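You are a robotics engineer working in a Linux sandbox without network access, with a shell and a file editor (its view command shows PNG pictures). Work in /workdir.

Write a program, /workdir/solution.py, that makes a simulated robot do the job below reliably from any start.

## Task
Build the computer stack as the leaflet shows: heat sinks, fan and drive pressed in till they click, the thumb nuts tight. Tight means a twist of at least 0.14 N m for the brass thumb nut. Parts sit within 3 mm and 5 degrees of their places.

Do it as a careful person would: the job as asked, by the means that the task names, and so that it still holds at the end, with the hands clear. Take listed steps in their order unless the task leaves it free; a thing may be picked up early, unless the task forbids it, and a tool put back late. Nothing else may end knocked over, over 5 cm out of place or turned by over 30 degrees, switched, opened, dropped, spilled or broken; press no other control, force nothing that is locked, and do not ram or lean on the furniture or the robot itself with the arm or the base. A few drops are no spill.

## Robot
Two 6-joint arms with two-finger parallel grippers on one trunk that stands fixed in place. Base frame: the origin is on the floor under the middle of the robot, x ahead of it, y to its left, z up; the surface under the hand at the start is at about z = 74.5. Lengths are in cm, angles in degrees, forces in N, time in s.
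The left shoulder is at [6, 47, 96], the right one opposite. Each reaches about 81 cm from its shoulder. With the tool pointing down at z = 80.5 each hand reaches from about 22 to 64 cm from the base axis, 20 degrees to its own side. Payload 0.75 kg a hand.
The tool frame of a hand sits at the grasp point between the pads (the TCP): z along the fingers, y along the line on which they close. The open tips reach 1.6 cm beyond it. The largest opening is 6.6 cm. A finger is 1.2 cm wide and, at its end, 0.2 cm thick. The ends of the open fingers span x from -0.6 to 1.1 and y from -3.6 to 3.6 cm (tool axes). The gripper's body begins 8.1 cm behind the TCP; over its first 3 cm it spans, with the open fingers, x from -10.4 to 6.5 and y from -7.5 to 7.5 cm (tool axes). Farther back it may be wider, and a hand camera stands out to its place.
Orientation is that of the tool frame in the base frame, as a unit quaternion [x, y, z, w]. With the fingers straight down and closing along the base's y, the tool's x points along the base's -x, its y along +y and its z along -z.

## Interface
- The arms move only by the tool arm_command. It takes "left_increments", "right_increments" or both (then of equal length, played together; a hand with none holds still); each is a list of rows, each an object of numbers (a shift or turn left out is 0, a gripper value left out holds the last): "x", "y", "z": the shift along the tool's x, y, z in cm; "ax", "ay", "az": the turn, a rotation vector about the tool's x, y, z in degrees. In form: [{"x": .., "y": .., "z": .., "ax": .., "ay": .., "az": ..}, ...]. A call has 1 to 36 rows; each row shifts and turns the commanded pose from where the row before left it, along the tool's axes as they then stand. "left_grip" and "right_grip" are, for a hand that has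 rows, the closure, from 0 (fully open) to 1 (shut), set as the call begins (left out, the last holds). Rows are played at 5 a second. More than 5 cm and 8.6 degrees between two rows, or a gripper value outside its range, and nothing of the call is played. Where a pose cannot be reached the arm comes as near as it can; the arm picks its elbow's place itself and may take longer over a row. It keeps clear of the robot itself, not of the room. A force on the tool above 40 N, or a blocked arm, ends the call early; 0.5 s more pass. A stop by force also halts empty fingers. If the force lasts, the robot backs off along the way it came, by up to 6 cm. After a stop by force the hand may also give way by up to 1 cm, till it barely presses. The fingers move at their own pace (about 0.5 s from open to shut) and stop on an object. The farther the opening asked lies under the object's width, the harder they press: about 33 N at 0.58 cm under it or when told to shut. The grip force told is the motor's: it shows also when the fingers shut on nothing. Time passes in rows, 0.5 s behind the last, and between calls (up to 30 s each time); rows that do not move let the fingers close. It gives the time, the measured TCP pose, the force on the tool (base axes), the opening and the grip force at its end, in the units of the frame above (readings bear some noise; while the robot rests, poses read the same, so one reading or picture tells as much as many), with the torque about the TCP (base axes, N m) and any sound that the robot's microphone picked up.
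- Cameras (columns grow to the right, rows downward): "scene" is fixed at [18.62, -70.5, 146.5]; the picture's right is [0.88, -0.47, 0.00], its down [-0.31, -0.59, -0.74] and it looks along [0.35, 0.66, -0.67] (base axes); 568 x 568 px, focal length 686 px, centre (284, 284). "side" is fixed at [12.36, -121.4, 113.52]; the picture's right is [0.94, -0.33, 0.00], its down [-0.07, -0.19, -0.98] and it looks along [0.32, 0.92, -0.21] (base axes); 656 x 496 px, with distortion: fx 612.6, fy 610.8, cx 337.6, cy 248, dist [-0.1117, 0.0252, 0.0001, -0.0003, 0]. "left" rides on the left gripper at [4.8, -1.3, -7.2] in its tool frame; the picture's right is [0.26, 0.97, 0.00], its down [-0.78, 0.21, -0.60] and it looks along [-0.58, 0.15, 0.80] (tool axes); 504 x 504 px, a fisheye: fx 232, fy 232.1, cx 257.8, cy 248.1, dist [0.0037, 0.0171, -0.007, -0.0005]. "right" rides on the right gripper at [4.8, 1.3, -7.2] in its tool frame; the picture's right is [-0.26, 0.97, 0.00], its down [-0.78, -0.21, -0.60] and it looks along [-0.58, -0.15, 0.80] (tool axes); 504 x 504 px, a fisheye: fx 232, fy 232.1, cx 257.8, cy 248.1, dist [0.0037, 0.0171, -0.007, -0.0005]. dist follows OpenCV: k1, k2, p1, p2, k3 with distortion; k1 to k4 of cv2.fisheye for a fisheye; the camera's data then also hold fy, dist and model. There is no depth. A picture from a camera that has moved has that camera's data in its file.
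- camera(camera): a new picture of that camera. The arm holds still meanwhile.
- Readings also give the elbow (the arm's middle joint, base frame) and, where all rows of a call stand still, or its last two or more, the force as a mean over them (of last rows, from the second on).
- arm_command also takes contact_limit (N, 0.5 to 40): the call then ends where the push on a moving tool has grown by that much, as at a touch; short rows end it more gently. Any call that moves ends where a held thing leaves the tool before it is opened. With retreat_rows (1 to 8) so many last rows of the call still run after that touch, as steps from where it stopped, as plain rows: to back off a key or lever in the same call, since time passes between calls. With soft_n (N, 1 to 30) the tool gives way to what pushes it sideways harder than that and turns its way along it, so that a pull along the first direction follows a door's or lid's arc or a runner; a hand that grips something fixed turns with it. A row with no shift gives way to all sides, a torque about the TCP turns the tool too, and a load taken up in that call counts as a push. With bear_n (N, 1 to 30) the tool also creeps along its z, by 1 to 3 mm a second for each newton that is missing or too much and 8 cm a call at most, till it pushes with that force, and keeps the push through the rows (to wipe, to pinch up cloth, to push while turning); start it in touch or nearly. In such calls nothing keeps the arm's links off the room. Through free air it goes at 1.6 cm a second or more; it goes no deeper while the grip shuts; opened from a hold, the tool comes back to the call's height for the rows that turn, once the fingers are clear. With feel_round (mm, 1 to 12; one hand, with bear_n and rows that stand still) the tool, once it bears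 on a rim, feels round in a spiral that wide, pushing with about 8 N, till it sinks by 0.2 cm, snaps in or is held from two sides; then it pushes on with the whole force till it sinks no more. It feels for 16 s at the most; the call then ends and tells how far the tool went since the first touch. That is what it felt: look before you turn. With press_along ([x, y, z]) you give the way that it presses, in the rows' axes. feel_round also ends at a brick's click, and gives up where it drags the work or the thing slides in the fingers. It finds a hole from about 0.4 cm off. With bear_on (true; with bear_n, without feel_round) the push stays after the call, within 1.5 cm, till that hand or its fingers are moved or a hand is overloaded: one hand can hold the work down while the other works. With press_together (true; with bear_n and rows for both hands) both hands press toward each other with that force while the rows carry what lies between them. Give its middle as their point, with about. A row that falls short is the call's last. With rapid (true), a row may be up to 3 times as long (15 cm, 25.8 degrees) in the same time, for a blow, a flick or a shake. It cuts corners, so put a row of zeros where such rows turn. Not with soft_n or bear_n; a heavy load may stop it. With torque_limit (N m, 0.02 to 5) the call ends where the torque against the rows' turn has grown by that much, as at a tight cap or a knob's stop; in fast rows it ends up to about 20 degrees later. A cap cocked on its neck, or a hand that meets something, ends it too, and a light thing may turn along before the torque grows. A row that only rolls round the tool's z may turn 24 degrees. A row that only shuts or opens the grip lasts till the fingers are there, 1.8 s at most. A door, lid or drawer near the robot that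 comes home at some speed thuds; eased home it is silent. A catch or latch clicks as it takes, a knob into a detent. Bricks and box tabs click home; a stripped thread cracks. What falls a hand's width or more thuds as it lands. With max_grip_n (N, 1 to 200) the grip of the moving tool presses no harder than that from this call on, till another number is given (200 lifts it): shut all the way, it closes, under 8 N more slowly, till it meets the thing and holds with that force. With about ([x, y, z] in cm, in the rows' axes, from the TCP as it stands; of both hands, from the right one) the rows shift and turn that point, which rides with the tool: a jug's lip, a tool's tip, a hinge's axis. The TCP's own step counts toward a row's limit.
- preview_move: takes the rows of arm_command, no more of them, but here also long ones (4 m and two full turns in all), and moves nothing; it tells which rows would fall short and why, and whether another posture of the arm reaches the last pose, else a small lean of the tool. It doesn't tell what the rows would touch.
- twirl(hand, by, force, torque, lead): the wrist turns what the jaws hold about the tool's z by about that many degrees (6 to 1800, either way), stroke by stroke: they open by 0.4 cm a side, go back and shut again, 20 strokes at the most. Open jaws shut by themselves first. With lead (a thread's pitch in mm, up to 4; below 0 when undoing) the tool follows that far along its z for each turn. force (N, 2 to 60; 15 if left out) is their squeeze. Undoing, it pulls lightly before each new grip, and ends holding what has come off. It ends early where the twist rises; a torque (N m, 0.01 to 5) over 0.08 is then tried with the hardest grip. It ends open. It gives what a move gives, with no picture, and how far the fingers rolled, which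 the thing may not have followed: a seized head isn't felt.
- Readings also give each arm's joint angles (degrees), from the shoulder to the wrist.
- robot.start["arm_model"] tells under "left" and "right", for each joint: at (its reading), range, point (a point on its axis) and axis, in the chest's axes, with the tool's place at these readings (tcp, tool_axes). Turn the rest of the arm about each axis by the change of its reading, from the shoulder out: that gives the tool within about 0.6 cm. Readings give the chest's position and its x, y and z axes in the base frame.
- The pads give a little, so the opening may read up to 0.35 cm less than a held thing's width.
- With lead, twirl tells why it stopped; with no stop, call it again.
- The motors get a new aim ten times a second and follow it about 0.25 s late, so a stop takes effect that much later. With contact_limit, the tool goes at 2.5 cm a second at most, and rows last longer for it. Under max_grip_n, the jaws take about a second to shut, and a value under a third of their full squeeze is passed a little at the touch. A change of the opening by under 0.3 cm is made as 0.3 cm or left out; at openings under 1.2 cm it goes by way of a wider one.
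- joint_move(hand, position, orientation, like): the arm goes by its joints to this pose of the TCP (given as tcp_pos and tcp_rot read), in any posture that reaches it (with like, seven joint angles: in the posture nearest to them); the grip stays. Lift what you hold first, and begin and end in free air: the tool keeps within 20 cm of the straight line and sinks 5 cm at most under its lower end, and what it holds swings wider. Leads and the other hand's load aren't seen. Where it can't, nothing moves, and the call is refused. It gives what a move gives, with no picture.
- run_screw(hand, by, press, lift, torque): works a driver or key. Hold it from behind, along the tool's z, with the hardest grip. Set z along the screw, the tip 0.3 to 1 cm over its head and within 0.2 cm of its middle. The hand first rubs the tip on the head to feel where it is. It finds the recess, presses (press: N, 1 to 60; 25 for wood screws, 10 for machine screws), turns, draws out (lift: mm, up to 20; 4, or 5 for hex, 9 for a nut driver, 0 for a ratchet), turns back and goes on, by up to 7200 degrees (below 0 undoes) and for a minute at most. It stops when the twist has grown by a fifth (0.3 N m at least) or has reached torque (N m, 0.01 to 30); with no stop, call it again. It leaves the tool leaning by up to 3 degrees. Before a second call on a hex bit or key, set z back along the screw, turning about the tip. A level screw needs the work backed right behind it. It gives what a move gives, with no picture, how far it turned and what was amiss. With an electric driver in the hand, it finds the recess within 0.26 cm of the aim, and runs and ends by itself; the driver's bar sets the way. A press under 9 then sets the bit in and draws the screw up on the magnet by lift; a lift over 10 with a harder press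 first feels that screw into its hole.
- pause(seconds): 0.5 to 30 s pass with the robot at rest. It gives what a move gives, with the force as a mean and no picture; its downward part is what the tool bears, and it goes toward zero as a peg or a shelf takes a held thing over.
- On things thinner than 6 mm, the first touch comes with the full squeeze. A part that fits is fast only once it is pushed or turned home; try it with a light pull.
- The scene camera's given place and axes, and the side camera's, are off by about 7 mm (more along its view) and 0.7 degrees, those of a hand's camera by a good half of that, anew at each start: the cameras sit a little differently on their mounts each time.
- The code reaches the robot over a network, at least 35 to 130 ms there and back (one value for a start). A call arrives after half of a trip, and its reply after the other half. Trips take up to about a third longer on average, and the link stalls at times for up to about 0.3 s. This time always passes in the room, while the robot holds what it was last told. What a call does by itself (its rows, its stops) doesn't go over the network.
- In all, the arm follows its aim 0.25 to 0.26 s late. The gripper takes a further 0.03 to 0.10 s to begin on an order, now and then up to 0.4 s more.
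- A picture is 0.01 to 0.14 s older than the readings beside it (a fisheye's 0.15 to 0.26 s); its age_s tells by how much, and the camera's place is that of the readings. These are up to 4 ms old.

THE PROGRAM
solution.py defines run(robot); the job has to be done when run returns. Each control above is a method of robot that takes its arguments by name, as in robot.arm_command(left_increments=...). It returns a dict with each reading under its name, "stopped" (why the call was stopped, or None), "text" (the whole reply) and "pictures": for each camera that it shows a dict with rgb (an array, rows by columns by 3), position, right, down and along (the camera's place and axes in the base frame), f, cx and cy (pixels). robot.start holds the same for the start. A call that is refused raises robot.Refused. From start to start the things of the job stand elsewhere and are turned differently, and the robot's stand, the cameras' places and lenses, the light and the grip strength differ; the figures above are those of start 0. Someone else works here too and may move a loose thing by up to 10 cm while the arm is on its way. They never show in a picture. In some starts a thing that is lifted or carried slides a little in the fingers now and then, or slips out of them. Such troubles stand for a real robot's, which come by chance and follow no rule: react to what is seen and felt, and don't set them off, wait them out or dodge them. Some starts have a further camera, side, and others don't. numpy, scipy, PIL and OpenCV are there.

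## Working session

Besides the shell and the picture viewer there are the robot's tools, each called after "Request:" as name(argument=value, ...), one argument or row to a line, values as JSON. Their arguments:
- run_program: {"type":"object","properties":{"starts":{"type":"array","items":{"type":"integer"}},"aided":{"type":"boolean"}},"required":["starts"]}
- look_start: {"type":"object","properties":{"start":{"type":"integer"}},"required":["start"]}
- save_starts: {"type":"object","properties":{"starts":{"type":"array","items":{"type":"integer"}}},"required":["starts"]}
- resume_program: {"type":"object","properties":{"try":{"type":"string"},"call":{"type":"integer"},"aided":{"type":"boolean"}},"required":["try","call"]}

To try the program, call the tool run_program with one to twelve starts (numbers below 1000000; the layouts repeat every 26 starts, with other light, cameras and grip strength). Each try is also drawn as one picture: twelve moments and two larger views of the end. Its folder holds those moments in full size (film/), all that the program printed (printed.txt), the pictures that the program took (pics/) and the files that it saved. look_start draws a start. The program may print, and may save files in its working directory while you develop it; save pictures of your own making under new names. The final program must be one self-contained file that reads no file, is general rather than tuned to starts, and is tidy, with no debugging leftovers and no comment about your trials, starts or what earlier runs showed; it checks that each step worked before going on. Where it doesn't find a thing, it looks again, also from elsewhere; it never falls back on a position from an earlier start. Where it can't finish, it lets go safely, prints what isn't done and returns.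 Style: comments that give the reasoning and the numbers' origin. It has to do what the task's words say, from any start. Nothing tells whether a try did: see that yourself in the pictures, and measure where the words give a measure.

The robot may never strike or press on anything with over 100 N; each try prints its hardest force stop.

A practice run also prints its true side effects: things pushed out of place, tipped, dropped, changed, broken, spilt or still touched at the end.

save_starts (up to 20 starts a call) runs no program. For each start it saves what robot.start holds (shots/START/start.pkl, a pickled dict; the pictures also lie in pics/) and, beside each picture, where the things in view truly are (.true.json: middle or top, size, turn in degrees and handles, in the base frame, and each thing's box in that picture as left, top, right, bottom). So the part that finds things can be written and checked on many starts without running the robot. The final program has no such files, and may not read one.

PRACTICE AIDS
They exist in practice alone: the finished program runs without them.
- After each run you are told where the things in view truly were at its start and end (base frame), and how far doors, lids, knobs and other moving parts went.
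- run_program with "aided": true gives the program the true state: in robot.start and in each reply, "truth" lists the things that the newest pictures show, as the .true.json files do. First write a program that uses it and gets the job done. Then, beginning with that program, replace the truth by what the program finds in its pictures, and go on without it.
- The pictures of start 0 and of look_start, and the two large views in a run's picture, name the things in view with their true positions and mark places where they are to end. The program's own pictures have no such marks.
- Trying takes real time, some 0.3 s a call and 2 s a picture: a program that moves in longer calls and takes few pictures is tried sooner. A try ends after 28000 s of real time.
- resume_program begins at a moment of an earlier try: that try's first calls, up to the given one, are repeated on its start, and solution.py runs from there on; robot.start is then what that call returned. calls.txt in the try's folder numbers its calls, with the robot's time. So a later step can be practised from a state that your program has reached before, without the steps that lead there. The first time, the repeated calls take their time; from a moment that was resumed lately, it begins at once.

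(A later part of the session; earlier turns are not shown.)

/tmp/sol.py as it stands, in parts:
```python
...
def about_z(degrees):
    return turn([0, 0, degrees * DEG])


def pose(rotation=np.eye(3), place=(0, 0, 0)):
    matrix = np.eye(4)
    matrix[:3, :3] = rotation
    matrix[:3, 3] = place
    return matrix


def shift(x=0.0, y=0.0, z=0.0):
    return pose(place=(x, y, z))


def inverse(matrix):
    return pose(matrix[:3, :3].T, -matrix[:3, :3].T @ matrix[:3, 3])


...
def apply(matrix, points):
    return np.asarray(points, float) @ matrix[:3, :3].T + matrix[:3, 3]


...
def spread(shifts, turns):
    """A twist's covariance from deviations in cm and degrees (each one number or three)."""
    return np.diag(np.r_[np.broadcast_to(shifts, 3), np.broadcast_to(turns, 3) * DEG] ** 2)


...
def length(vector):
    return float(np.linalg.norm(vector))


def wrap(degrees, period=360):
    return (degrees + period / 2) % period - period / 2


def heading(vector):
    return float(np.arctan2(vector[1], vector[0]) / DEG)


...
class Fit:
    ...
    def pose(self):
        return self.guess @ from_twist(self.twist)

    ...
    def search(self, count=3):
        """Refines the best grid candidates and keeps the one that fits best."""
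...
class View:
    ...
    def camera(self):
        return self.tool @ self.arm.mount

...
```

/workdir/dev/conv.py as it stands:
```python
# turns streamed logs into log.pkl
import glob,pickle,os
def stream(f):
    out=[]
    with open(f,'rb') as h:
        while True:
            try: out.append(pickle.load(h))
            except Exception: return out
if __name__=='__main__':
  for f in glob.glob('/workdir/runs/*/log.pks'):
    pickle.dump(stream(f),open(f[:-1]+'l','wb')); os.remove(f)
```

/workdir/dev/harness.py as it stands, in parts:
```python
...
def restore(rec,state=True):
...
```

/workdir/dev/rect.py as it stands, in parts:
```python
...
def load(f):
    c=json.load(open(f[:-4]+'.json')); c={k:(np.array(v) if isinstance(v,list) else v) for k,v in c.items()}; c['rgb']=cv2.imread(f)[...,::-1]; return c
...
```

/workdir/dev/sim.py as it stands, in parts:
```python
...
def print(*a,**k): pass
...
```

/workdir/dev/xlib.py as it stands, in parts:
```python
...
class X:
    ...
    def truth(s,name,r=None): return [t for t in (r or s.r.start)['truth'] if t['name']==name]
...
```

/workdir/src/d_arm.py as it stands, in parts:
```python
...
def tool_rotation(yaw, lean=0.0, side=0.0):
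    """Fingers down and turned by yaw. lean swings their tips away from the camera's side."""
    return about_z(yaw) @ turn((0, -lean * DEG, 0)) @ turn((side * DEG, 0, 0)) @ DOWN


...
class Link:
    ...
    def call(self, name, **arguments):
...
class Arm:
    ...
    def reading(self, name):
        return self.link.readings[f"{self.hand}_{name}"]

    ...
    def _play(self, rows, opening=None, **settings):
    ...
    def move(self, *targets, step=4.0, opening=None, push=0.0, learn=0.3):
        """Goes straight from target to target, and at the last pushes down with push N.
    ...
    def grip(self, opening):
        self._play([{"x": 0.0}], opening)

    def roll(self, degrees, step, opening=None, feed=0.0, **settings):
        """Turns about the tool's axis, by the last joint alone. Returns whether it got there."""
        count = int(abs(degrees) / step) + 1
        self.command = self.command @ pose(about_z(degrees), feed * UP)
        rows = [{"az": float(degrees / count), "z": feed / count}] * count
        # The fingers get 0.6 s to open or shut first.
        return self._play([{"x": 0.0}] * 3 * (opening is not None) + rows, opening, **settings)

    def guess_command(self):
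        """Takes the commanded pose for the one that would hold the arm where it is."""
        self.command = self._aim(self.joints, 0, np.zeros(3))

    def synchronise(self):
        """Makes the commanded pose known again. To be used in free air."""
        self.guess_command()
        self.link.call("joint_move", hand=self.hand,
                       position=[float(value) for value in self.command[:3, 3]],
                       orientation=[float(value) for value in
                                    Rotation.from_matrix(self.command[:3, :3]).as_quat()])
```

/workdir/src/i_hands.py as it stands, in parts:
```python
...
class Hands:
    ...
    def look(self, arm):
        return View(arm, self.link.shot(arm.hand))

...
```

View /workdir/v/a.png

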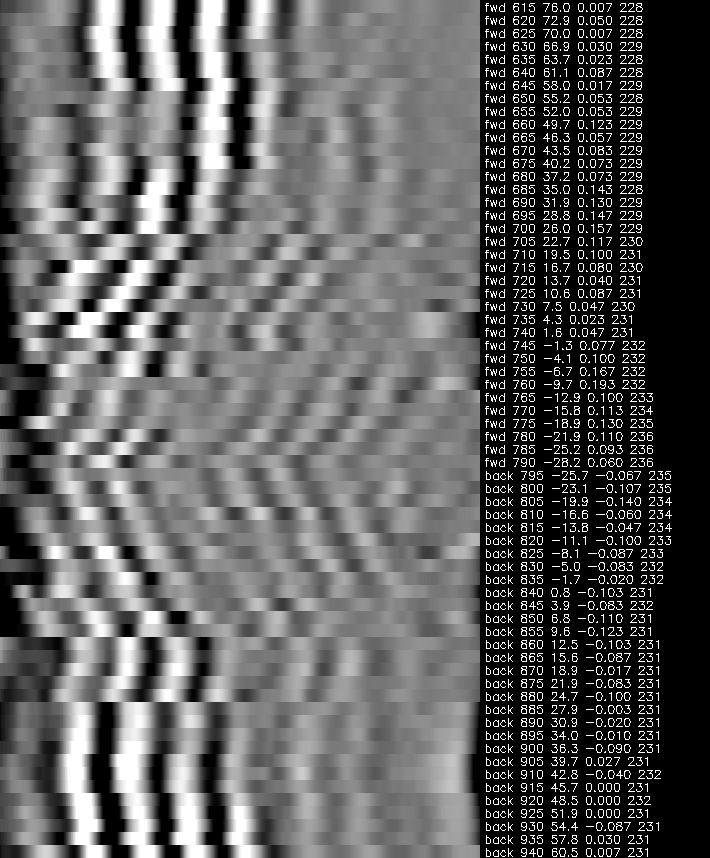

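```bash
cd /workdir && python - <<'E'
import pickle,glob,numpy as np
for f in sorted(glob.glob('runs/01[3-8]*/log.pkl')+glob.glob('runs/02[02]*/log.pkl')):
    try: L=pickle.load(open(f,'rb'))
    except Exception as e: print(f,e); continue
    out=[(n,name,a if name=='camera' else '',x) for n,(name,a,r) in enumerate(L) for x in r.get('truth',[]) if 'nut' in x['name']]
    print(f,max(r.get('left_grasp_force',0) for _,_,r in L),max(r.get('right_grasp_force',0) for _,_,r in L),len(out),out[:1],out[-1:])
for f in sorted(glob.glob('runs/021*/log.pkl')):
    L=pickle.load(open(f,'rb')); print(f,max(r.get('left_grasp_force',0) for _,_,r in L),max(r.get('right_grasp_force',0) for _,_,r in L))
E
grep -l "nut" shots/*/*.json shots/*/*/*.json 2>/dev/null | head; cut -d' ' -f1-14 runs/022_start45/printed.txt | sed -n 12,36p
```

```text
runs/013_start17/log.pkl 25.8 25.8 0 [] []
runs/013_start2/log.pkl 33.8 33.1 0 [] []
runs/013_start21/log.pkl 31.8 31.5 0 [] []
runs/014_start21/log.pkl 30.9 0.2 0 [] []
runs/015_start21/log.pkl 31.2 0.2 192 [(671, 'joint_move', '', {'name': 'brass thumb nut', 'centre': [55.4, -0.9, 75.1], 'size': [1.9, 1.9, 1.2], 'yaw': 153.0, 'tilt': 0, 'foot_top_z': [74.5, 75.7]})] [(734, 'camera', {'camera': 'right'}, {'name': 'brass thumb nut', 'centre': [59.4, -5.6, 75.1], 'size': [1.9, 1.9, 1.2], 'yaw': -124.0, 'tilt': 0, 'foot_top_z': [74.5, 75.7]})]
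runs/016_start21/log.pkl 31.6 31.2 582 [(671, 'joint_move', '', {'name': 'brass thumb nut', 'centre': [55.4, -0.9, 75.1], 'size': [1.9, 1.9, 1.2], 'yaw': 153.0, 'tilt': 0, 'foot_top_z': [74.5, 75.7]})] [(870, 'camera', {'camera': 'left'}, {'name': 'brass thumb nut', 'centre': [23.2, 43.8, 0.6], 'size': [1.9, 1.9, 1.2], 'yaw': 49.0, 'tilt': 0, 'foot_top_z': [0.0, 1.2]})]
runs/017_start21/log.pkl 31.6 0.3 375 [(671, 'joint_move', '', {'name': 'brass thumb nut', 'centre': [55.4, -0.9, 75.1], 'size': [1.9, 1.9, 1.2], 'yaw': 153.0, 'tilt': 0, 'foot_top_z': [74.5, 75.7]})] [(837, 'camera', {'camera': 'left'}, {'name': 'brass thumb nut', 'centre': [34.0, 9.0, 75.1], 'size': [1.9, 1.9, 1.2], 'yaw': 34.0, 'tilt': 0, 'foot_top_z': [74.5, 75.7]})]
runs/018_start21/log.pkl 31.7 0.2 508 [(671, 'joint_move', '', {'name': 'brass thumb nut', 'centre': [55.4, -0.9, 75.1], 'size': [1.9, 1.9, 1.2], 'yaw': 153.0, 'tilt': 0, 'foot_top_z': [74.5, 75.7]})] [(847, 'camera', {'camera': 'left'}, {'name': 'brass thumb nut', 'centre': [59.4, -5.6, 75.1], 'size': [1.9, 1.9, 1.2], 'yaw': -124.0, 'tilt': 0, 'foot_top_z': [74.5, 75.7]})]
runs/020_start30/log.pkl 27.5 27.4 0 [] []
runs/020_start38/log.pkl 32.6 0.2 0 [] []
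runs/020_start40/log.pkl 33.9 33.7 0 [] []
runs/020_start43/log.pkl 33.9 33.8 0 [] []
runs/020_start45/log.pkl 24.6 0.2 0 [] []
runs/020_start48/log.pkl 33.9 33.8 0 [] []
runs/022_start45/log.pkl 24.9 0.2 0 [] []
runs/021_start30/log.pkl 28.0 27.6
runs/021_start38/log.pkl 32.9 32.4
runs/021_start39/log.pkl 30.7 30.4
runs/021_start40/log.pkl 34.2 33.6
runs/021_start41/log.pkl 33.7 33.8
runs/021_start42/log.pkl 31.8 31.8
runs/021_start44/log.pkl 27.6 0.2
runs/021_start45/log.pkl 25.0 24.4
runs/021_start46/log.pkl 33.8 33.6
runs/021_start47/log.pkl 28.6 28.4
runs/021_start49/log.pkl 28.7 28.4
fwd 670 j 43.5 Tz 0.083 [0.13, 0.07, 0.05] [42.86, 23.12, 83.25] 1.77 [-1.5,
fwd 675 j 40.2 Tz 0.073 [0.09, 0.05, 0.08] [42.88, 23.1, 83.25] 1.77 [-3.5,
fwd 680 j 37.2 Tz 0.073 [0.11, 0.07, 0.04] [42.85, 23.09, 83.29] 1.77 [-3.1,
fwd 685 j 35.0 Tz 0.143 [0.21, 0.16, 0.06] [42.88, 23.0, 83.29] 1.77 [-1.2,
fwd 690 j 31.9 Tz 0.130 [0.18, 0.11, 0.1] [42.89, 22.99, 83.29] 1.77 [0.2,
fwd 695 j 28.8 Tz 0.147 [0.16, 0.17, 0.11] [42.88, 22.98, 83.29] 1.77 [1.3,
fwd 700 j 26.0 Tz 0.157 [0.19, 0.17, 0.11] [42.89, 22.96, 83.33] 1.77 [1.3,
fwd 705 j 22.7 Tz 0.117 [0.11, 0.11, 0.13] [42.87, 22.96, 83.31] 1.79 [1.0,
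fwd 710 j 19.5 Tz 0.100 [0.14, 0.06, 0.1] [42.88, 22.96, 83.28] 1.79 [-1.1,
fwd 715 j 16.7 Tz 0.080 [0.1, 0.09, 0.05] [42.9, 22.96, 83.28] 1.79 [-3.2,
fwd 720 j 13.7 Tz 0.040 [0.06, 0.05, 0.01] [42.89, 22.97, 83.26] 1.79 [1.3,
fwd 725 j 10.6 Tz 0.087 [0.1, 0.08, 0.08] [42.9, 22.97, 83.25] 1.79 [-1.0,
fwd 730 j 7.5 Tz 0.047 [0.06, 0.04, 0.04] [42.91, 22.97, 83.23] 1.77 [-1.2,
fwd 735 j 4.3 Tz 0.023 [0.03, 0.03, 0.01] [42.9, 22.98, 83.21] 1.77 [-1.1,
fwd 740 j 1.6 Tz 0.047 [0.05, 0.08, 0.01] [42.91, 22.98, 83.21] 1.77 [-1.3,
fwd 745 j -1.3 Tz 0.077 [0.1, 0.09, 0.04] [42.9, 22.99, 83.21] 1.77 [1.0,
fwd 750 j -4.1 Tz 0.100 [0.11, 0.09, 0.1] [42.9, 22.99, 83.21] 1.77 [2.1,
fwd 755 j -6.7 Tz 0.167 [0.19, 0.18, 0.13] [42.95, 22.95, 83.2] 1.77 [5.4,
fwd 760 j -9.7 Tz 0.193 [0.22, 0.19, 0.17] [42.89, 22.98, 83.21] 1.77 [-1.5,
fwd 765 j -12.9 Tz 0.100 [0.09, 0.11, 0.1] [42.9, 22.98, 83.21] 1.79 [-0.8,
fwd 770 j -15.8 Tz 0.113 [0.13, 0.1, 0.11] [42.9, 22.98, 83.21] 1.79 [0.8,
fwd 775 j -18.9 Tz 0.130 [0.12, 0.13, 0.14] [42.9, 22.99, 83.21] 1.79 [1.9,
fwd 780 j -21.9 Tz 0.110 [0.13, 0.13, 0.07] [42.9, 23.0, 83.21] 1.79 [1.7,
fwd 785 j -25.2 Tz 0.093 [0.07, 0.12, 0.09] [42.9, 23.01, 83.21] 1.79 [1.4,
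fwd 790 j -28.2 Tz 0.060 [0.04, 0.07, 0.07] [42.9, 23.01, 83.21] 1.77 [0.1,
```

```bash
cd /workdir
cat > dev/xnut.py <<'E'
class XN:
    def __init__(s,rec):
        s.rec=rec; s.job=job=restore(rec); s.arm=arm=job.builder
        rec.arm_command(left_increments=[{'z':-1.5},{'z':-1.},{'x':0.}]); job.link.readings=rec.arm_command(left_increments=[{'x':0.}])
        arm.synchronise(); s.nut=np.array([42.16,23.7,81.17]); s.y0=None; s.tot=0
    def centre(s,offset,h=.55,opening=2.9,lean=0,side=0):
        arm=s.arm; arm.move(arm.tool,learn=0)
        arm.roll(arm.reading("joint angles")[-1]-ROLL_RANGE,23,opening=opening)
        view=s.job.look(arm)
        fit=Fit(view.picture,NUT.model,inverse(view.camera)@shift(*s.nut),spread([.2,.2,.1],.5)).search()
        if fit.support>.33: s.nut=(view.camera@fit.pose)[:3,3]
        rot=tool_rotation(heading(arm.tool[:3,0])+180,lean,side)
        tool=pose(rot,s.nut+h*UP-TIP*rot[:,2]-offset*rot[:,0])
        for _ in range(5):
            if length((arm.tool-tool)[:3,3])<.08: break
            arm.move(tool,step=.7,learn=.3)
        s.at=apply(inverse(arm.tool),s.nut)
    def turn(s,deg,step,about=.33,**k):
        arm=s.arm; arm.grip(0); n=int(round(abs(deg)/step)); d=deg/n
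        if about:
            k['about']=[about,0,0]
            if abs(d)>8.5: k['rapid']=True
        arm.command=arm.command@shift(about)@pose(about_z(deg))@shift(-about)
        arm._play([{'az':d}]*n,**k)
    def report(s,name):
        arm=s.arm; r=s.job.link.readings; tz=arm.reading('wrist_torque')[2]; w=arm.opening; st=r['stopped']; j=arm.reading('joint angles')[-1]
        arm.grip(2.9)
        t=[x for x in s.rec.camera(camera='left').get('truth',[]) if 'nut' in x['name'] and x['centre'][2]>80]
        t=min(t,key=lambda x:length(np.array(x['centre'][:2])-s.nut[:2])) if t else None
        y=t and t['yaw']
        if y is not None:
            if s.y0 is not None: s.tot+=wrap(s.y0-y,360)
            s.y0=y
        print('%-22s'%name,'tot %.0f'%s.tot,'yaw',y,'Tz',tz,'w',w,'j',j,'at',s.at.round(2),t and t['centre'],'STOP' if st else '')
E
cat > solution.py <<'E'
RESUME=('021_start45',607)
def experiment(rec):
    exec(open('/workdir/dev/xnut.py').read(),globals())
    x=XN(rec)
    def v(name,deg,step,offset=.33,h=.55,about=.33,opening=2.9,**k):
        x.centre(offset,h,opening); x.turn(deg,step,about,**k); x.report(name)
    v('zero',1,1)
    v('free 90',90,8)
    v('slow',80,2.5); v('slow',80,2.5)
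    v('40/s',80,8); v('40/s',80,8)
    v('100/s',100,20); v('100/s',100,20)
    v('100/s pure',100,20,offset=.2,about=0)
    v('low 40/s',80,8,h=.2); v('low 100/s',100,20,h=.2)
    v('high 40/s',80,8,h=.9); v('high 100/s',100,20,h=.9)
    v('wide 40/s',80,8,opening=5.5)
    x.centre(.33); x.job.link.call('twirl',hand='left',by=200,force=60,torque=.2); print(x.job.link.readings['text'].split('chest axes')[1][58:]); x.report('twirl')
exec(open('/workdir/dev/harness.py').read())
E
```

```text
(no output)
```

Request:
resume_program(
  try="021_start45",
  call=607,
  aided=true,
)

```text
start 45: the program ran to its end; ended at 1226 s after 161 calls; force stops 2, the hardest at 45 N; side effects: none; picture: runs/023_start45/film.png
truly, at the start (base frame, cm): stack frame middle [41.2, 17.3, 78.2], turned -127.0 degrees; main board middle [47.8, 30.4, 76.4], turned -2.0 degrees; add-on board middle [40.0, 43.5, 76.2], turned -85.0 degrees; vented top panel middle [49.2, 44.4, 75.8], turned -85.0 degrees; long spacer middle [48.9, -3.6, 76.6], turned 79.0 degrees; short spacer middle [54.7, -7.2, 75.2], turned -81.0 degrees; long spacer middle [38.9, -5.0, 76.0], turned -164.0 degrees; short spacer middle [32.7, -13.4, 75.6], turned -136.0 degrees; long spacer middle [56.9, -11.9, 76.0], turned -126.0 degrees; short spacer middle [56.0, 16.3, 75.6], turned -80.0 degrees; long spacer middle [37.2, -0.1, 76.0], turned 83.0 degrees; short spacer middle [55.0, 21.8, 75.6], turned 91.0 degrees; large heat sink middle [33.1, 29.1, 75.3], turned 30.0 degrees; small heat sink middle [28.9, -13.8, 75.2], turned -48.0 degrees; small fan middle [55.5, 29.5, 75.1], turned 44.0 degrees; finned drive middle [45.5, 31.6, 75.1], turned -79.0 degrees
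truly, at the end (base frame, cm): stack frame middle [43.3, 19.9, 78.2], turned -135.0 degrees; main board middle [43.3, 19.9, 77.1], turned -135.0 degrees; add-on board middle [43.3, 19.8, 79.1], turned -135.0 degrees; vented top panel middle [43.2, 19.9, 81.1], turned -135.0 degrees; long spacer middle [48.7, 22.2, 77.1], turned 168.0 degrees; short spacer middle [40.8, 14.4, 79.9], turned 106.0 degrees; long spacer middle [37.8, 17.5, 77.1], turned 89.0 degrees; short spacer middle [48.7, 22.2, 79.8], turned -61.0 degrees; long spacer middle [40.8, 14.4, 77.1], turned 161.0 degrees; short spacer middle [37.7, 17.5, 79.9], turned 29.0 degrees; long spacer middle [45.7, 25.4, 77.1], turned 40.0 degrees; short spacer middle [45.6, 25.4, 79.8], turned -99.0 degrees; large heat sink middle [44.7, 19.9, 77.3], turned 45.0 degrees; small fan middle [44.9, 21.5, 79.4], turned -135.0 degrees; finned drive middle [41.4, 17.9, 79.4], turned -135.0 degrees; brass thumb nut middle [45.7, 25.4, 81.8], turned -143.0 degrees
zero                   tot 0 yaw None Tz 0.02 w 1.77 j 158.8 at [0.23 0.03 2.28] None 
free 90                tot 0 yaw -99.0 Tz 0.05 w 1.77 j 70.3 at [ 0.41 -0.01  2.2 ] [43.0, 23.5, 81.8] 
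slow                   tot 37 yaw -136.0 Tz 0.27 w 1.77 j 81.2 at [0.35 0.04 2.18] [42.7, 23.6, 81.8] 
slow                   tot 37 yaw None Tz 0.01 w 0.0 j 88.9 at [0.39 0.04 2.17] None STOP
40/s                   tot 46 yaw -145.0 Tz -0.02 w 1.14 j 79.9 at [1.42 1.8  2.43] [44.4, 22.0, 81.8] 
40/s                   tot 46 yaw -145.0 Tz 0.07 w 0.0 j 81.2 at [ 0.32 -0.04  2.2 ] [44.8, 21.6, 82.2] 
100/s                  tot 49 yaw -148.0 Tz 0.02 w 0.0 j 60.1 at [ 0.4  -0.01  2.19] [45.0, 21.9, 81.8] 
100/s                  tot 49 yaw -148.0 Tz -0.05 w 0.0 j 58.5 at [0.36 0.04 2.18] [45.0, 21.9, 81.8] 
100/s pure             tot 50 yaw -149.0 Tz -0.02 w 0.0 j 58.7 at [ 0.21 -0.03  2.26] [45.1, 22.0, 81.8] 
low 40/s               tot 50 yaw -149.0 Tz 0.01 w 0.0 j 77.9 at [ 0.26 -0.05  1.83] [45.1, 21.9, 81.9] 
low 100/s              tot 51 yaw -150.0 Tz 0.0 w 0.0 j 60.1 at [0.37 0.03 1.87] [45.1, 22.0, 81.8] 
high 40/s              tot 53 yaw -152.0 Tz 0.03 w 0.0 j 77.5 at [ 0.36 -0.06  2.55] [45.3, 22.1, 81.8] 
high 100/s             tot 53 yaw -152.0 Tz -0.05 w 0.0 j 59.8 at [ 0.35 -0.01  2.61] [45.3, 22.1, 81.8] 
wide 40/s              tot 36 yaw -135.0 Tz 0.03 w 0.0 j 79.7 at [-0.16 -0.43  2.51] [45.5, 24.3, 82.6] 
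s so far: 2, the hardest at 45 N
fingers rolled: 0.0
strokes: 0
stopped: the jaws are shut, and hold nothing
twirl                  tot 36 yaw None Tz 0.03 w 0.0 j 161.6 at [1.37 1.45 2.43] None STOP
calls 769 sim 1226 real 182 cpu 4 mem 181
```

```bash
cd /workdir && python - <<'E'
s=open('dev/xnut.py').read()
s=s.replace("""        arm.grip(2.9)
        t=[x for x in s.rec.camera(camera='left').get('truth',[]) if 'nut' in x['name'] and x['centre'][2]>80]
        t=min(t,key=lambda x:length(np.array(x['centre'][:2])-s.nut[:2])) if t else None
        y=t and t['yaw']
""","""        if w<1.5 or st:
            arm.guess_command(); arm.move(shift(z=2.5)@arm.tool,step=1.,learn=0); arm.synchronise()
        arm.grip(2.9)
        t=s.true(); y=t and t['yaw']
        if t and (w<1.5 or st):
            s.nut[:2]=t['centre'][:2]; arm.move(shift(*(s.nut-arm.tool[:3,3])[:2])@arm.tool)
""")
s+='''    def true(s):
        for c in('left','scene','right'):
            t=[x for x in s.rec.camera(camera=c).get('truth',[]) if 'nut' in x['name'] and x['centre'][2]>80]
            if t: return t[0]
    def cycle(s,n,d):
        out=[]
        for k in range(n):
            s.arm.command=s.arm.command@shift(.33)@pose(about_z(d))@shift(-.33)
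            s.arm._play([{'az':d}],about=[.33,0,0]); t=s.true()
            out.append('%s/%.0f:%.2f'%(t and int(t['yaw']),s.arm.reading('joint angles')[-1],s.arm.reading('wrist_torque')[2]))
        print('cyc',d,' '.join(out))
'''
open('dev/xnut.py','w').write(s)
E
cat > solution.py <<'E'
RESUME=('021_start45',607)
def experiment(rec):
    exec(open('/workdir/dev/xnut.py').read(),globals())
    x=XN(rec)
    def v(name,deg,step,offset=.33,h=.55,about=.33,opening=2.9,**k):
        x.centre(offset,h,opening); x.turn(deg,step,about,**k); x.report(name)
    v('free 70',70,8)
    x.centre(.33); x.arm.grip(0)
    x.cycle(20,3); x.cycle(16,-3); x.cycle(16,3); x.report('cycles')
    for k in range(3): v('slow',40,2.5)
    for k in range(3): v('40/s',40,8)
    for k in range(3): v('100/s',40,20)
    for k in range(2): v('low 40/s',40,8,h=.2)
    for k in range(2): v('high 40/s',40,8,h=.9)
    for k in range(2): v('wide 40/s',40,8,opening=5.5)
    x.centre(.33); x.job.link.call('twirl',hand='left',by=200,force=60,torque=.2); print(x.job.link.readings['text'].split('chest axes')[1][58:]); x.report('twirl')
exec(open('/workdir/dev/harness.py').read())
E
```

```text
(no output)
```

Request:
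resume_program(
  try="021_start45",
  call=607,
  aided=true,
)

```text
start 45: the program ran to its end; ended at 1299 s after 399 calls; force stops 0; side effects: none; picture: runs/024_start45/film.png
truly, at the start (base frame, cm): stack frame middle [41.2, 17.3, 78.2], turned -127.0 degrees; main board middle [47.8, 30.4, 76.4], turned -2.0 degrees; add-on board middle [40.0, 43.5, 76.2], turned -85.0 degrees; vented top panel middle [49.2, 44.4, 75.8], turned -85.0 degrees; long spacer middle [48.9, -3.6, 76.6], turned 79.0 degrees; short spacer middle [54.7, -7.2, 75.2], turned -81.0 degrees; long spacer middle [38.9, -5.0, 76.0], turned -164.0 degrees; short spacer middle [32.7, -13.4, 75.6], turned -136.0 degrees; long spacer middle [56.9, -11.9, 76.0], turned -126.0 degrees; short spacer middle [56.0, 16.3, 75.6], turned -80.0 degrees; long spacer middle [37.2, -0.1, 76.0], turned 83.0 degrees; short spacer middle [55.0, 21.8, 75.6], turned 91.0 degrees; large heat sink middle [33.1, 29.1, 75.3], turned 30.0 degrees; small heat sink middle [28.9, -13.8, 75.2], turned -48.0 degrees; small fan middle [55.5, 29.5, 75.1], turned 44.0 degrees; finned drive middle [45.5, 31.6, 75.1], turned -79.0 degrees
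truly, at the end (base frame, cm): stack frame middle [40.9, 17.7, 78.2], turned -128.0 degrees; main board middle [40.9, 17.7, 77.1], turned -128.0 degrees; add-on board middle [40.9, 17.8, 79.1], turned -127.0 degrees; vented top panel middle [40.8, 17.7, 81.1], turned -128.0 degrees; long spacer middle [46.1, 20.8, 77.1], turned 175.0 degrees; short spacer middle [39.2, 12.0, 79.9], turned 113.0 degrees; long spacer middle [35.8, 14.7, 77.1], turned 96.0 degrees; short spacer middle [46.1, 20.8, 79.8], turned -54.0 degrees; long spacer middle [39.2, 12.0, 77.1], turned 168.0 degrees; short spacer middle [35.8, 14.7, 79.9], turned 36.0 degrees; long spacer middle [42.6, 23.5, 77.1], turned 48.0 degrees; short spacer middle [42.6, 23.5, 79.8], turned -92.0 degrees; large heat sink middle [42.3, 17.9, 77.3], turned 52.0 degrees; small heat sink middle [39.1, 15.1, 77.2], turned 53.0 degrees; small fan middle [42.3, 19.6, 79.4], turned -127.0 degrees; finned drive middle [39.3, 15.6, 79.4], turned -127.0 degrees
free 70                tot 0 yaw None Tz 0.08 w 1.77 j 90.0 at [0.26 0.04 2.32] None 
cyc 3 None/157:0.07 None/154:0.03 None/151:0.01 None/148:0.10 -92/145:0.03 -95/142:0.04 -98/139:0.00 -101/136:0.01 -103/133:0.00 -106/130:0.03 None/127:0.13 None/124:0.08 None/121:0.07 None/118:0.13 None/115:0.07 None/112:0.15 None/109:0.08 None/107:0.19 None/104:0.19 None/101:0.20
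cyc -3 None/101:-0.16 None/104:-0.14 None/108:-0.19 None/111:-0.04 None/114:-0.15 None/117:-0.06 None/120:-0.06 None/123:-0.05 None/126:-0.12 -101/129:-0.04 -99/132:-0.08 -95/135:-0.03 -92/138:-0.01 -89/142:-0.05 -86/144:-0.09 None/147:-0.08
cyc 3 None/145:0.08 -89/142:0.07 -91/139:0.01 -95/136:0.04 -98/133:0.09 -100/130:0.05 None/127:0.02 None/124:0.07 None/122:0.12 None/118:0.13 None/115:0.07 None/112:0.07 None/109:0.13 None/107:0.18 None/104:0.12 None/101:0.19
cycles                 tot 0 yaw None Tz 0.19 w 1.77 j 100.8 at [ 0.32 -0.08  2.18] None 
slow                   tot 0 yaw None Tz 0.16 w 1.74 j 120.7 at [0.33 0.01 2.11] None 
slow                   tot 0 yaw None Tz 0.23 w 1.77 j 121.0 at [0.3  0.09 2.26] None 
slow                   tot 0 yaw None Tz 0.1 w 1.74 j 120.8 at [0.37 0.   2.08] None 
40/s                   tot 0 yaw None Tz 0.15 w 1.77 j 121.1 at [ 0.28 -0.03  2.28] None 
40/s                   tot 0 yaw None Tz 0.15 w 1.77 j 121.2 at [ 0.35 -0.03  2.13] None 
40/s                   tot 0 yaw None Tz 0.06 w 1.77 j 120.9 at [0.33 0.06 2.24] None 
100/s                  tot 0 yaw None Tz 0.17 w 1.77 j 121.0 at [0.29 0.02 2.24] None 
100/s                  tot 0 yaw None Tz 0.13 w 1.77 j 121.2 at [0.31 0.02 2.18] None 
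100/s                  tot 0 yaw None Tz 0.06 w 1.77 j 121.3 at [0.35 0.06 2.15] None 
low 40/s               tot 0 yaw None Tz 0.06 w 1.77 j 121.2 at [0.27 0.01 1.93] None 
low 40/s               tot 0 yaw None Tz 0.13 w 1.77 j 120.5 at [0.27 0.03 1.86] None 
high 40/s              tot 0 yaw None Tz 0.08 w 1.77 j 120.6 at [ 0.36 -0.06  2.55] None 
high 40/s              tot 0 yaw None Tz 0.15 w 1.77 j 120.4 at [ 0.27 -0.04  2.58] None 
wide 40/s              tot 0 yaw None Tz 0.09 w 1.77 j 121.0 at [ 0.39 -0.01  2.13] None 
wide 40/s              tot 0 yaw None Tz 0.13 w 1.77 j 120.3 at [0.3  0.08 2.19] None 
ers rolled: 43.0
strokes: 2
stopped: the twist at the wrist rose to the torque asked for
twirl                  tot 0 yaw None Tz -0.09 w 2.86 j 115.6 at [0.28 0.04 2.19] None STOP
calls 1007 sim 1299 real 390 cpu 7 mem 179
```

```bash
cd /workdir && python dev/conv.py; head -12 runs/024*/printed.txt
```

```text
free 70                tot 0 yaw None Tz 0.08 w 1.77 j 90.0 at [0.26 0.04 2.32] None 
cyc 3 None/157:0.07 None/154:0.03 None/151:0.01 None/148:0.10 -92/145:0.03 -95/142:0.04 -98/139:0.00 -101/136:0.01 -103/133:0.00 -106/130:0.03 None/127:0.13 None/124:0.08 None/121:0.07 None/118:0.13 None/115:0.07 None/112:0.15 None/109:0.08 None/107:0.19 None/104:0.19 None/101:0.20
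cyc -3 None/101:-0.16 None/104:-0.14 None/108:-0.19 None/111:-0.04 None/114:-0.15 None/117:-0.06 None/120:-0.06 None/123:-0.05 None/126:-0.12 -101/129:-0.04 -99/132:-0.08 -95/135:-0.03 -92/138:-0.01 -89/142:-0.05 -86/144:-0.09 None/147:-0.08
cyc 3 None/145:0.08 -89/142:0.07 -91/139:0.01 -95/136:0.04 -98/133:0.09 -100/130:0.05 None/127:0.02 None/124:0.07 None/122:0.12 None/118:0.13 None/115:0.07 None/112:0.07 None/109:0.13 None/107:0.18 None/104:0.12 None/101:0.19
cycles                 tot 0 yaw None Tz 0.19 w 1.77 j 100.8 at [ 0.32 -0.08  2.18] None 
slow                   tot 0 yaw None Tz 0.16 w 1.74 j 120.7 at [0.33 0.01 2.11] None 
slow                   tot 0 yaw None Tz 0.23 w 1.77 j 121.0 at [0.3  0.09 2.26] None 
slow                   tot 0 yaw None Tz 0.1 w 1.74 j 120.8 at [0.37 0.   2.08] None 
40/s                   tot 0 yaw None Tz 0.15 w 1.77 j 121.1 at [ 0.28 -0.03  2.28] None 
40/s                   tot 0 yaw None Tz 0.15 w 1.77 j 121.2 at [ 0.35 -0.03  2.13] None 
40/s                   tot 0 yaw None Tz 0.06 w 1.77 j 120.9 at [0.33 0.06 2.24] None 
100/s                  tot 0 yaw None Tz 0.17 w 1.77 j 121.0 at [0.29 0.02 2.24] None 
```

```bash
cd /workdir && python - <<'E'
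s=open('dev/xnut.py').read()
s=s.replace("""        for c in('left','scene','right'):
            t=[x for x in s.rec.camera(camera=c).get('truth',[]) if 'nut' in x['name'] and x['centre'][2]>80]
            if t: return t[0]
""","""        for j in(70,138,30,-20):
            s.arm.roll(s.arm.reading('joint angles')[-1]-j,23)
            T=s.rec.camera(camera='left').get('truth',[])
            t=[x for x in T if 'nut' in x['name'] and x['centre'][2]>80]; f=[x for x in T if 'frame' in x['name']]
            if t: t[0]['yaw']-=f[0]['yaw']+126+-106; return t[0]
""")
open('dev/xnut.py','w').write(s)
E
cat > solution.py <<'E'
RESUME=('021_start45',607)
def experiment(rec):
    exec(open('/workdir/dev/xnut.py').read(),globals())
    x=XN(rec)
    def v(name,deg,step,offset=.33,h=.55,about=.33,opening=2.9,**k):
        x.centre(offset,h,opening); x.turn(deg,step,about,**k); x.report(name)
    v('free 90',90,8)
    for k in range(4): v('slow',40,2.5)
    for k in range(3): v('40/s',40,8)
    for k in range(3): v('100/s',40,20)
    for k in range(2): v('low 40/s',40,8,h=.2)
    for k in range(2): v('high 40/s',40,8,h=.9)
    for k in range(2): v('wide 40/s',40,8,opening=5.5)
    for t in(.2,.3,.5):
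        x.centre(.33); x.job.link.call('twirl',hand='left',by=200,force=60,torque=t); print(x.job.link.readings['text'].split('chest axes')[1][54:].replace('\n',' ')); x.report('twirl')
exec(open('/workdir/dev/harness.py').read())
E
```

```text
(no output)
```

Request:
resume_program(
  try="021_start45",
  call=607,
  aided=true,
)

```text
start 45: the program ran to its end; ended at 1360 s after 250 calls; force stops 0; side effects: none; picture: runs/025_start45/film.png
truly, at the start (base frame, cm): stack frame middle [41.2, 17.3, 78.2], turned -127.0 degrees; main board middle [47.8, 30.4, 76.4], turned -2.0 degrees; add-on board middle [40.0, 43.5, 76.2], turned -85.0 degrees; vented top panel middle [49.2, 44.4, 75.8], turned -85.0 degrees; long spacer middle [48.9, -3.6, 76.6], turned 79.0 degrees; short spacer middle [54.7, -7.2, 75.2], turned -81.0 degrees; long spacer middle [38.9, -5.0, 76.0], turned -164.0 degrees; short spacer middle [32.7, -13.4, 75.6], turned -136.0 degrees; long spacer middle [56.9, -11.9, 76.0], turned -126.0 degrees; short spacer middle [56.0, 16.3, 75.6], turned -80.0 degrees; long spacer middle [37.2, -0.1, 76.0], turned 83.0 degrees; short spacer middle [55.0, 21.8, 75.6], turned 91.0 degrees; large heat sink middle [33.1, 29.1, 75.3], turned 30.0 degrees; small heat sink middle [28.9, -13.8, 75.2], turned -48.0 degrees; small fan middle [55.5, 29.5, 75.1], turned 44.0 degrees; finned drive middle [45.5, 31.6, 75.1], turned -79.0 degrees
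truly, at the end (base frame, cm): stack frame middle [39.9, 17.9, 78.2], turned -118.0 degrees; main board middle [39.9, 17.9, 77.1], turned -117.0 degrees; add-on board middle [39.9, 17.9, 79.1], turned -117.0 degrees; vented top panel middle [39.8, 17.8, 81.1], turned -118.0 degrees; long spacer middle [44.4, 21.8, 77.1], turned -175.0 degrees; short spacer middle [39.2, 11.9, 79.9], turned 123.0 degrees; long spacer middle [35.3, 13.9, 77.1], turned 107.0 degrees; short spacer middle [44.4, 21.8, 79.8], turned -43.0 degrees; long spacer middle [39.2, 11.9, 77.1], turned 179.0 degrees; short spacer middle [35.3, 13.9, 79.9], turned 46.0 degrees; long spacer middle [40.5, 23.8, 77.1], turned 58.0 degrees; short spacer middle [40.5, 23.8, 79.8], turned -81.0 degrees; small heat sink middle [38.6, 14.9, 77.2], turned 63.0 degrees; small fan middle [40.9, 19.9, 79.4], turned -117.0 degrees; finned drive middle [38.6, 15.5, 79.4], turned -117.0 degrees; brass thumb nut middle [40.5, 23.9, 81.8], turned -135.0 degrees
free 90                tot 0 yaw 9.0 Tz 0.1 w 1.77 j 69.8 at [0.2  0.01 2.33] [42.8, 23.5, 81.8] 
slow                   tot 36 yaw -27.0 Tz 0.21 w 1.77 j 120.9 at [ 0.36 -0.01  2.23] [42.7, 23.6, 81.8] 
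slow                   tot 39 yaw -30.0 Tz 0.18 w 1.74 j 121.3 at [0.38 0.01 2.16] [42.8, 23.5, 81.8] 
slow                   tot 39 yaw -30.0 Tz 0.16 w 1.74 j 120.8 at [ 0.28 -0.04  2.11] [42.8, 23.5, 81.8] 
slow                   tot 40 yaw -31.0 Tz 0.2 w 1.74 j 121.6 at [ 0.36 -0.04  2.15] [42.9, 23.4, 81.8] 
40/s                   tot 40 yaw -31.0 Tz 0.13 w 1.74 j 121.3 at [0.31 0.04 2.29] [42.9, 23.4, 81.8] 
40/s                   tot 42 yaw -33.0 Tz 0.08 w 1.77 j 121.4 at [ 0.34 -0.03  2.2 ] [42.9, 23.5, 81.8] 
40/s                   tot 42 yaw -33.0 Tz 0.22 w 1.77 j 120.8 at [0.3  0.01 2.23] [42.8, 23.5, 81.8] 
100/s                  tot 42 yaw -33.0 Tz 0.14 w 1.77 j 120.4 at [ 0.38 -0.07  2.17] [42.7, 23.5, 81.8] 
100/s                  tot 42 yaw -33.0 Tz 0.13 w 1.77 j 120.9 at [0.32 0.04 2.18] [42.8, 23.6, 81.8] 
100/s                  tot 42 yaw -33.0 Tz 0.17 w 1.77 j 121.4 at [0.32 0.06 2.23] [42.7, 23.6, 81.8] 
low 40/s               tot 43 yaw -34.0 Tz 0.07 w 1.77 j 121.4 at [ 0.27 -0.07  1.92] [42.6, 23.6, 81.8] 
low 40/s               tot 44 yaw -35.0 Tz 0.13 w 1.77 j 120.5 at [ 0.32 -0.13  1.88] [42.6, 23.7, 81.8] 
high 40/s              tot 45 yaw -36.0 Tz 0.11 w 1.77 j 120.8 at [ 0.34 -0.06  2.53] [42.6, 23.6, 81.8] 
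high 40/s              tot 45 yaw -36.0 Tz 0.12 w 1.77 j 120.9 at [0.27 0.02 2.55] [42.6, 23.6, 81.8] 
wide 40/s              tot 45 yaw -36.0 Tz 0.06 w 1.77 j 120.7 at [0.25 0.01 2.2 ] [42.6, 23.7, 81.8] 
wide 40/s              tot 45 yaw -36.0 Tz 0.09 w 1.77 j 120.6 at [0.34 0.02 2.14] [42.5, 23.7, 81.8] 
fingers rolled: 8.0 strokes: 2 stopped: the twist at the wrist rose to the torque asked for
twirl                  tot 45 yaw -36.0 Tz -0.05 w 2.89 j 142.7 at [ 0.35 -0.04  2.13] [42.4, 23.8, 81.8] STOP
fingers rolled: 80.0 strokes: 2 stopped: the grip shut on nothing
twirl                  tot 45 yaw -36.0 Tz -0.03 w 0.0 j 49.2 at [0.39 0.01 2.18] [41.8, 23.4, 81.8] STOP
fingers rolled: 104.0 strokes: 2 stopped: the grip shut on nothing
twirl                  tot 46 yaw -37.0 Tz 0.0 w 0.0 j 106.4 at [0.35 0.02 2.21] [40.5, 23.9, 81.8] STOP
calls 858 sim 1360 real 249 cpu 4 mem 183
```

```bash
cd /workdir && for r in 30 38 40 41 42; do echo == $r; sed -n '/ step 15$/,/ step 19$/p' runs/021_start$r/notes.txt | python -c "
import sys,re
out=''
for l in sys.stdin:
    if ' step ' in l: out+='\n'
    m=re.search(r'gap (roll|tighten) (\w+ )?\[(.*?)\] (\S+) (\S+) (\S+)',l)
    if m:
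        p=[float(x) for x in m[3].split()]
        out+='%s%.0f(%.1f,%.1f)%s '%('T' if m[1]=='tighten' else '',float(m[4]),p[0],p[1],'' if float(m[6])>1.6 else '!'+m[6])
    if 'trouble' in l: out+=' TROUBLE '
print(out.strip())"; done
```

```text
== 30
-160(49.9,10.7) -159(49.6,10.7) -160(49.5,10.7) -160(49.3,10.7) -160(49.1,10.5) -160(49.0,10.3) 9(49.0,10.3) T121(48.4,10.7) 
-160(53.3,20.7) -159(53.1,20.7) -160(53.2,20.6) -160(53.1,20.8) -159(53.0,20.8) -159(53.1,20.8) -4(53.1,20.9) T144(53.0,21.3) 
-160(44.3,12.8) -160(44.1,12.9) -160(44.0,12.9) -159(44.0,12.9) -159(43.8,12.9) -159(43.7,13.1) 1(43.8,13.1) T117(43.5,13.5) 144(43.2,13.4)!1.54 T116(42.9,14.7) 108(42.5,14.2) T116(42.7,15.3) 139(42.6,15.0) T116(42.5,15.1) 132(42.3,15.1) T130(42.2,16.2) 
-160(50.0,23.9) -159(49.7,24.0) -160(49.7,24.1) -160(49.9,24.1) -160(49.9,24.1) -160(49.8,24.2) 5(49.9,24.3) T149(49.6,24.6)
== 38
-160(44.3,11.6) -159(44.0,11.9) -160(44.1,11.9) -159(44.4,12.1) -159(44.3,12.2) -159(44.4,12.4) 24(44.4,12.6) T134(44.3,13.1) 
-159(34.0,8.4) -159(33.9,8.4) -160(33.8,8.4) -160(33.8,8.6) -160(33.8,8.5) -159(33.6,8.9) 17(33.9,9.0) T160(33.7,9.5) 
-160(45.8,8.2) -160(45.8,8.6) -159(45.9,8.6) -160(45.8,8.8) -159(45.8,9.1) -159(45.8,9.2) 49(46.2,9.8) T136(45.8,10.2) 
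-159(35.4,5.4) -159(35.5,5.2) -159(35.2,5.2) -160(35.2,5.2) -159(35.3,5.2) -160(35.0,5.3) 26(35.2,5.5) T157(34.8,6.0)
== 40
-160(41.0,3.0) -160(40.8,3.1) -160(40.7,3.1) -159(41.0,3.1) -159(41.0,3.3) -159(41.1,3.4) 45(41.2,3.3) T116(40.8,3.4) 158(40.7,3.3) T117(40.1,3.3) 158(40.3,3.0) T117(39.6,2.9) 154(40.1,2.9) T117(39.7,3.1) 154(39.5,3.0) T117(39.3,3.5) 138(38.9,3.4) T135(38.4,3.8)  TROUBLE 
-160(41.6,14.2) -159(41.5,14.3) -159(41.6,14.2) -159(41.8,14.2) -159(41.7,14.2) -159(41.8,14.3) 24(41.8,14.2) T138(41.9,14.7) 
-160(34.5,4.7) -160(34.2,4.8) -160(34.0,4.9) -159(34.0,4.9) -160(34.0,4.9) -159(34.0,4.8) -3(33.9,4.7) T117(33.3,5.7) 142(32.8,5.4) T136(32.8,6.4) 
-160(38.0,15.9) -160(37.7,16.1) -160(37.7,16.1) -160(37.6,16.4) -159(37.6,16.4) -159(37.5,16.6) 22(37.6,16.6) T116(37.8,17.0) 134(37.7,16.1) T136(37.7,17.4)
== 41
-160(54.6,21.2) -160(54.1,21.0) -160(53.8,20.7) -160(53.5,20.6) -160(53.5,20.5) -159(53.5,20.5) 23(53.5,20.4) T118(52.8,20.6) 158(52.7,20.3) T155(52.4,20.6) 
-160(52.3,31.5) -160(52.4,31.5) -159(52.4,31.6) -159(52.2,31.6) -159(52.2,31.7) -160(52.4,31.6) 19(52.5,31.6) T135(52.3,32.0) 
-160(48.0,20.5) -160(47.7,20.6) -159(47.7,20.6) -159(47.6,20.7) -159(47.4,20.6) -159(47.3,20.6) -2(47.3,20.7) T117(46.6,21.2) 138(46.3,20.9) T139(46.0,21.9) 
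-160(48.0,32.5) -159(48.0,32.4) -160(47.9,32.5) -160(47.6,32.5) -159(47.6,32.5) -160(47.6,32.5) 16(47.6,32.6) T131(47.3,33.1)
== 42
-160(37.2,15.1) -161(36.8,15.4) -160(36.6,15.2) -160(36.4,15.0) -160(36.5,15.0) -159(36.5,15.0) 23(36.8,15.5) T128(37.0,16.4) 
-160(44.0,7.5) -160(43.9,7.5) -159(43.6,7.4) -159(43.6,7.4) -159(43.6,7.3) -160(43.4,7.4) 28(43.5,7.6) T142(43.1,7.9) 
-159(39.9,19.2) -160(40.2,19.5) -159(40.6,19.8) -159(40.5,20.1) -159(40.7,20.3) -159(41.0,20.4) 20(40.9,20.4) T130(40.8,21.2) 
-159(44.4,9.9) -160(44.3,10.1) -160(44.4,10.2) -160(44.4,10.1) -159(44.4,10.0) -159(44.5,10.1) 39(44.4,10.0) T151(44.6,10.2)
```

```bash
cd /workdir && cat runs/021_start39/printed.txt; grep -avE ' (move|track (long|short|thumb|small|fan|drive|add|top))' runs/021_start39/notes.txt | sed -n '/ step 1$/,$p' | cut -c1-150 | head -50; python - <<'E'
import pickle
L=pickle.load(open('runs/021_start39/log.pkl','rb')); last={}
for n,(name,a,r) in enumerate(L):
    for x in r.get('truth',[]):
        if x['name'] in('stack frame','main board','large heat sink'):
            v=(x['centre'],x['yaw'],x['tilt'])
            if last.get(x['name'])!=v: print(n,x['name'],v); last[x['name']]=v
E
```

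```text
large heat sink: the frame isn't where it was
large heat sink: the large heat sink can't be reached
large heat sink: the large heat sink can't be reached
large heat sink: the large heat sink can't be reached
large heat sink: the large heat sink can't be reached
large heat sink: the large heat sink can't be reached
not done: large heat sink, small heat sink, long spacer, long spacer, long spacer, long spacer, add-on board, fan, drive, short spacer, short spacer, short spacer, short spacer, top panel, thumb nut, thumb nut, thumb nut, thumb nut
calls 146 sim 297 real 359 cpu 66 mem 260
104 t213 step 1
107 t223 track large heat sink sup 0.80 exp 81 sur 16 True
107 t223 grasp right large heat sink [62.18 -8.99 75.31] 11.16 44.03
111 t229 closed 2.48 2.60 [ 0.05 -0.03 -0.02][ 0.2 -0.  -0.1] True
113 t231 load large heat sink sup 0.94 exp 41 sur 1 [-0.02 -0.02 -0.05][0.2 0.  0.1] [ 0.74 -0.02  1.96]
115 t236 load large heat sink sup 0.82 exp 43 sur 0 [-0.03 -0.01  0.01][-0.2  0.  -0.1] [ 0.7  -0.02  1.98]
115 t236 track frame sup 0.07 exp 188 sur 1 False
115 t236 rest right large heat sink [31.  16.  74.5] 0.47
124 t257 track frame sup 0.06 exp 227 sur 1 False
124 t257 track large heat sink sup 0.84 exp 84 sur 0 True
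124 t257 grasp left large heat sink [31.04 15.89 75.3 ] 0.76 0.02
128 t263 closed 2.48 2.60 [-0.   -0.03  0.05][ 0.1 -0.1 -0.1] True
130 t264 load large heat sink sup 0.80 exp 51 sur 0 [ 0.03  0.02 -0.02][-0.1 -0.2 -0.1] [0.36 0.02 2.36]
130 t264 seat large heat sink 3.55
132 t267 track frame sup 0.05 exp 403 sur 1 False
132 t267 trouble the frame isn't where it was
134 t270 load large heat sink sup 0.80 exp 51 sur 0 [ 0.01 -0.01 -0.01][-0.2 -0.2 -0. ] [0.36 0.02 2.34]
134 t270 track frame sup 0.08 exp 261 sur 2 False
134 t270 new long spacer sup 0.14 exp 66 sur 0 0.00 -128.48 [36.42 16.07 75.19]
134 t270 new long spacer sup 0.23 exp 48 sur 2 0.71 34.72 [47.07 24.6  75.31]
134 t270 new long spacer sup 0.17 exp 65 sur 7 0.60 32.39 [47.38 29.99 75.52]
134 t270 new long spacer sup 0.37 exp 61 sur 1 0.65 31.44 [38.71 32.94 75.18]
134 t270 rest left large heat sink [38.5 17.5 74.5] 0.02
143 t284 track frame sup 0.05 exp 684 sur 13 False
143 t284 track large heat sink sup 0.30 exp 84 sur 1 False
143 t284 new frame sup 0.78 exp 721 sur 0 0.07 24.79 [43.42 13.89 74.58]
143 t284 new large heat sink sup 0.41 exp 84 sur 8 0.85 -138.79 [38.69 17.56 74.77]
143 t284 new long spacer sup 0.51 exp 63 sur 2 0.68 32.46 [44.58 31.85 75.32]
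143 t284 trouble the large heat sink can't be reached
143 t284 trouble the large heat sink can't be reached
143 t284 trouble the large heat sink can't be reached
143 t284 trouble the large heat sink can't be reached
143 t284 trouble the large heat sink can't be reached
143 t284 step 1
0 stack frame ([50.1, 7.3, 78.2], 82.0, 0)
0 main board ([33.5, 17.7, 75.4], -91.0, 0)
0 large heat sink ([62.3, -9.1, 75.3], -7.0, 0)
74 stack frame ([46.8, 11.5, 78.2], 49.0, 0)
86 main board ([33.6, 17.7, 77.9], -91.0, 0)
88 main board ([38.5, 18.7, 84.1], 50.0, 0)
90 main board ([46.6, 11.6, 84.2], 50.0, 0)
91 main board ([46.6, 11.7, 78.4], 49.0, 1)
93 main board ([46.8, 11.5, 78.1], 50.0, 0)
94 main board ([46.8, 11.5, 77.6], 49.0, 0)
95 main board ([46.9, 11.5, 77.9], 50.0, 0)
96 main board ([46.8, 11.5, 77.8], 50.0, 0)
97 main board ([46.8, 11.5, 77.1], 49.0, 0)
111 large heat sink ([62.3, -9.2, 75.3], -7.0, 1)
112 large heat sink ([62.3, -9.3, 77.3], -7.0, 1)
113 large heat sink ([62.3, -9.2, 77.4], -7.0, 1)
114 stack frame ([43.6, 13.6, 78.2], 20.0, 0)
114 main board ([43.6, 13.7, 77.1], 20.0, 0)
114 large heat sink ([32.5, 15.9, 79.0], 31.0, 0)
116 large heat sink ([30.9, 15.8, 78.7], 30.0, 0)
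117 large heat sink ([31.3, 16.0, 76.1], 30.0, 1)
118 large heat sink ([31.2, 15.7, 75.3], 30.0, 0)
120 large heat sink ([31.3, 15.7, 75.3], 30.0, 0)
129 large heat sink ([31.4, 15.5, 77.8], 30.0, 0)
131 large heat sink ([45.2, 11.2, 84.1], 49.0, 0)
133 large heat sink ([38.5, 17.2, 78.9], 60.0, 0)
135 large heat sink ([38.8, 17.3, 78.8], 60.0, 1)
136 large heat sink ([38.9, 17.2, 76.4], 60.0, 0)
137 large heat sink ([39.0, 17.1, 76.3], 60.0, 2)
138 large heat sink ([39.1, 17.1, 76.4], 60.0, 2)
139 large heat sink ([39.0, 17.3, 76.1], 56.0, 28)
```

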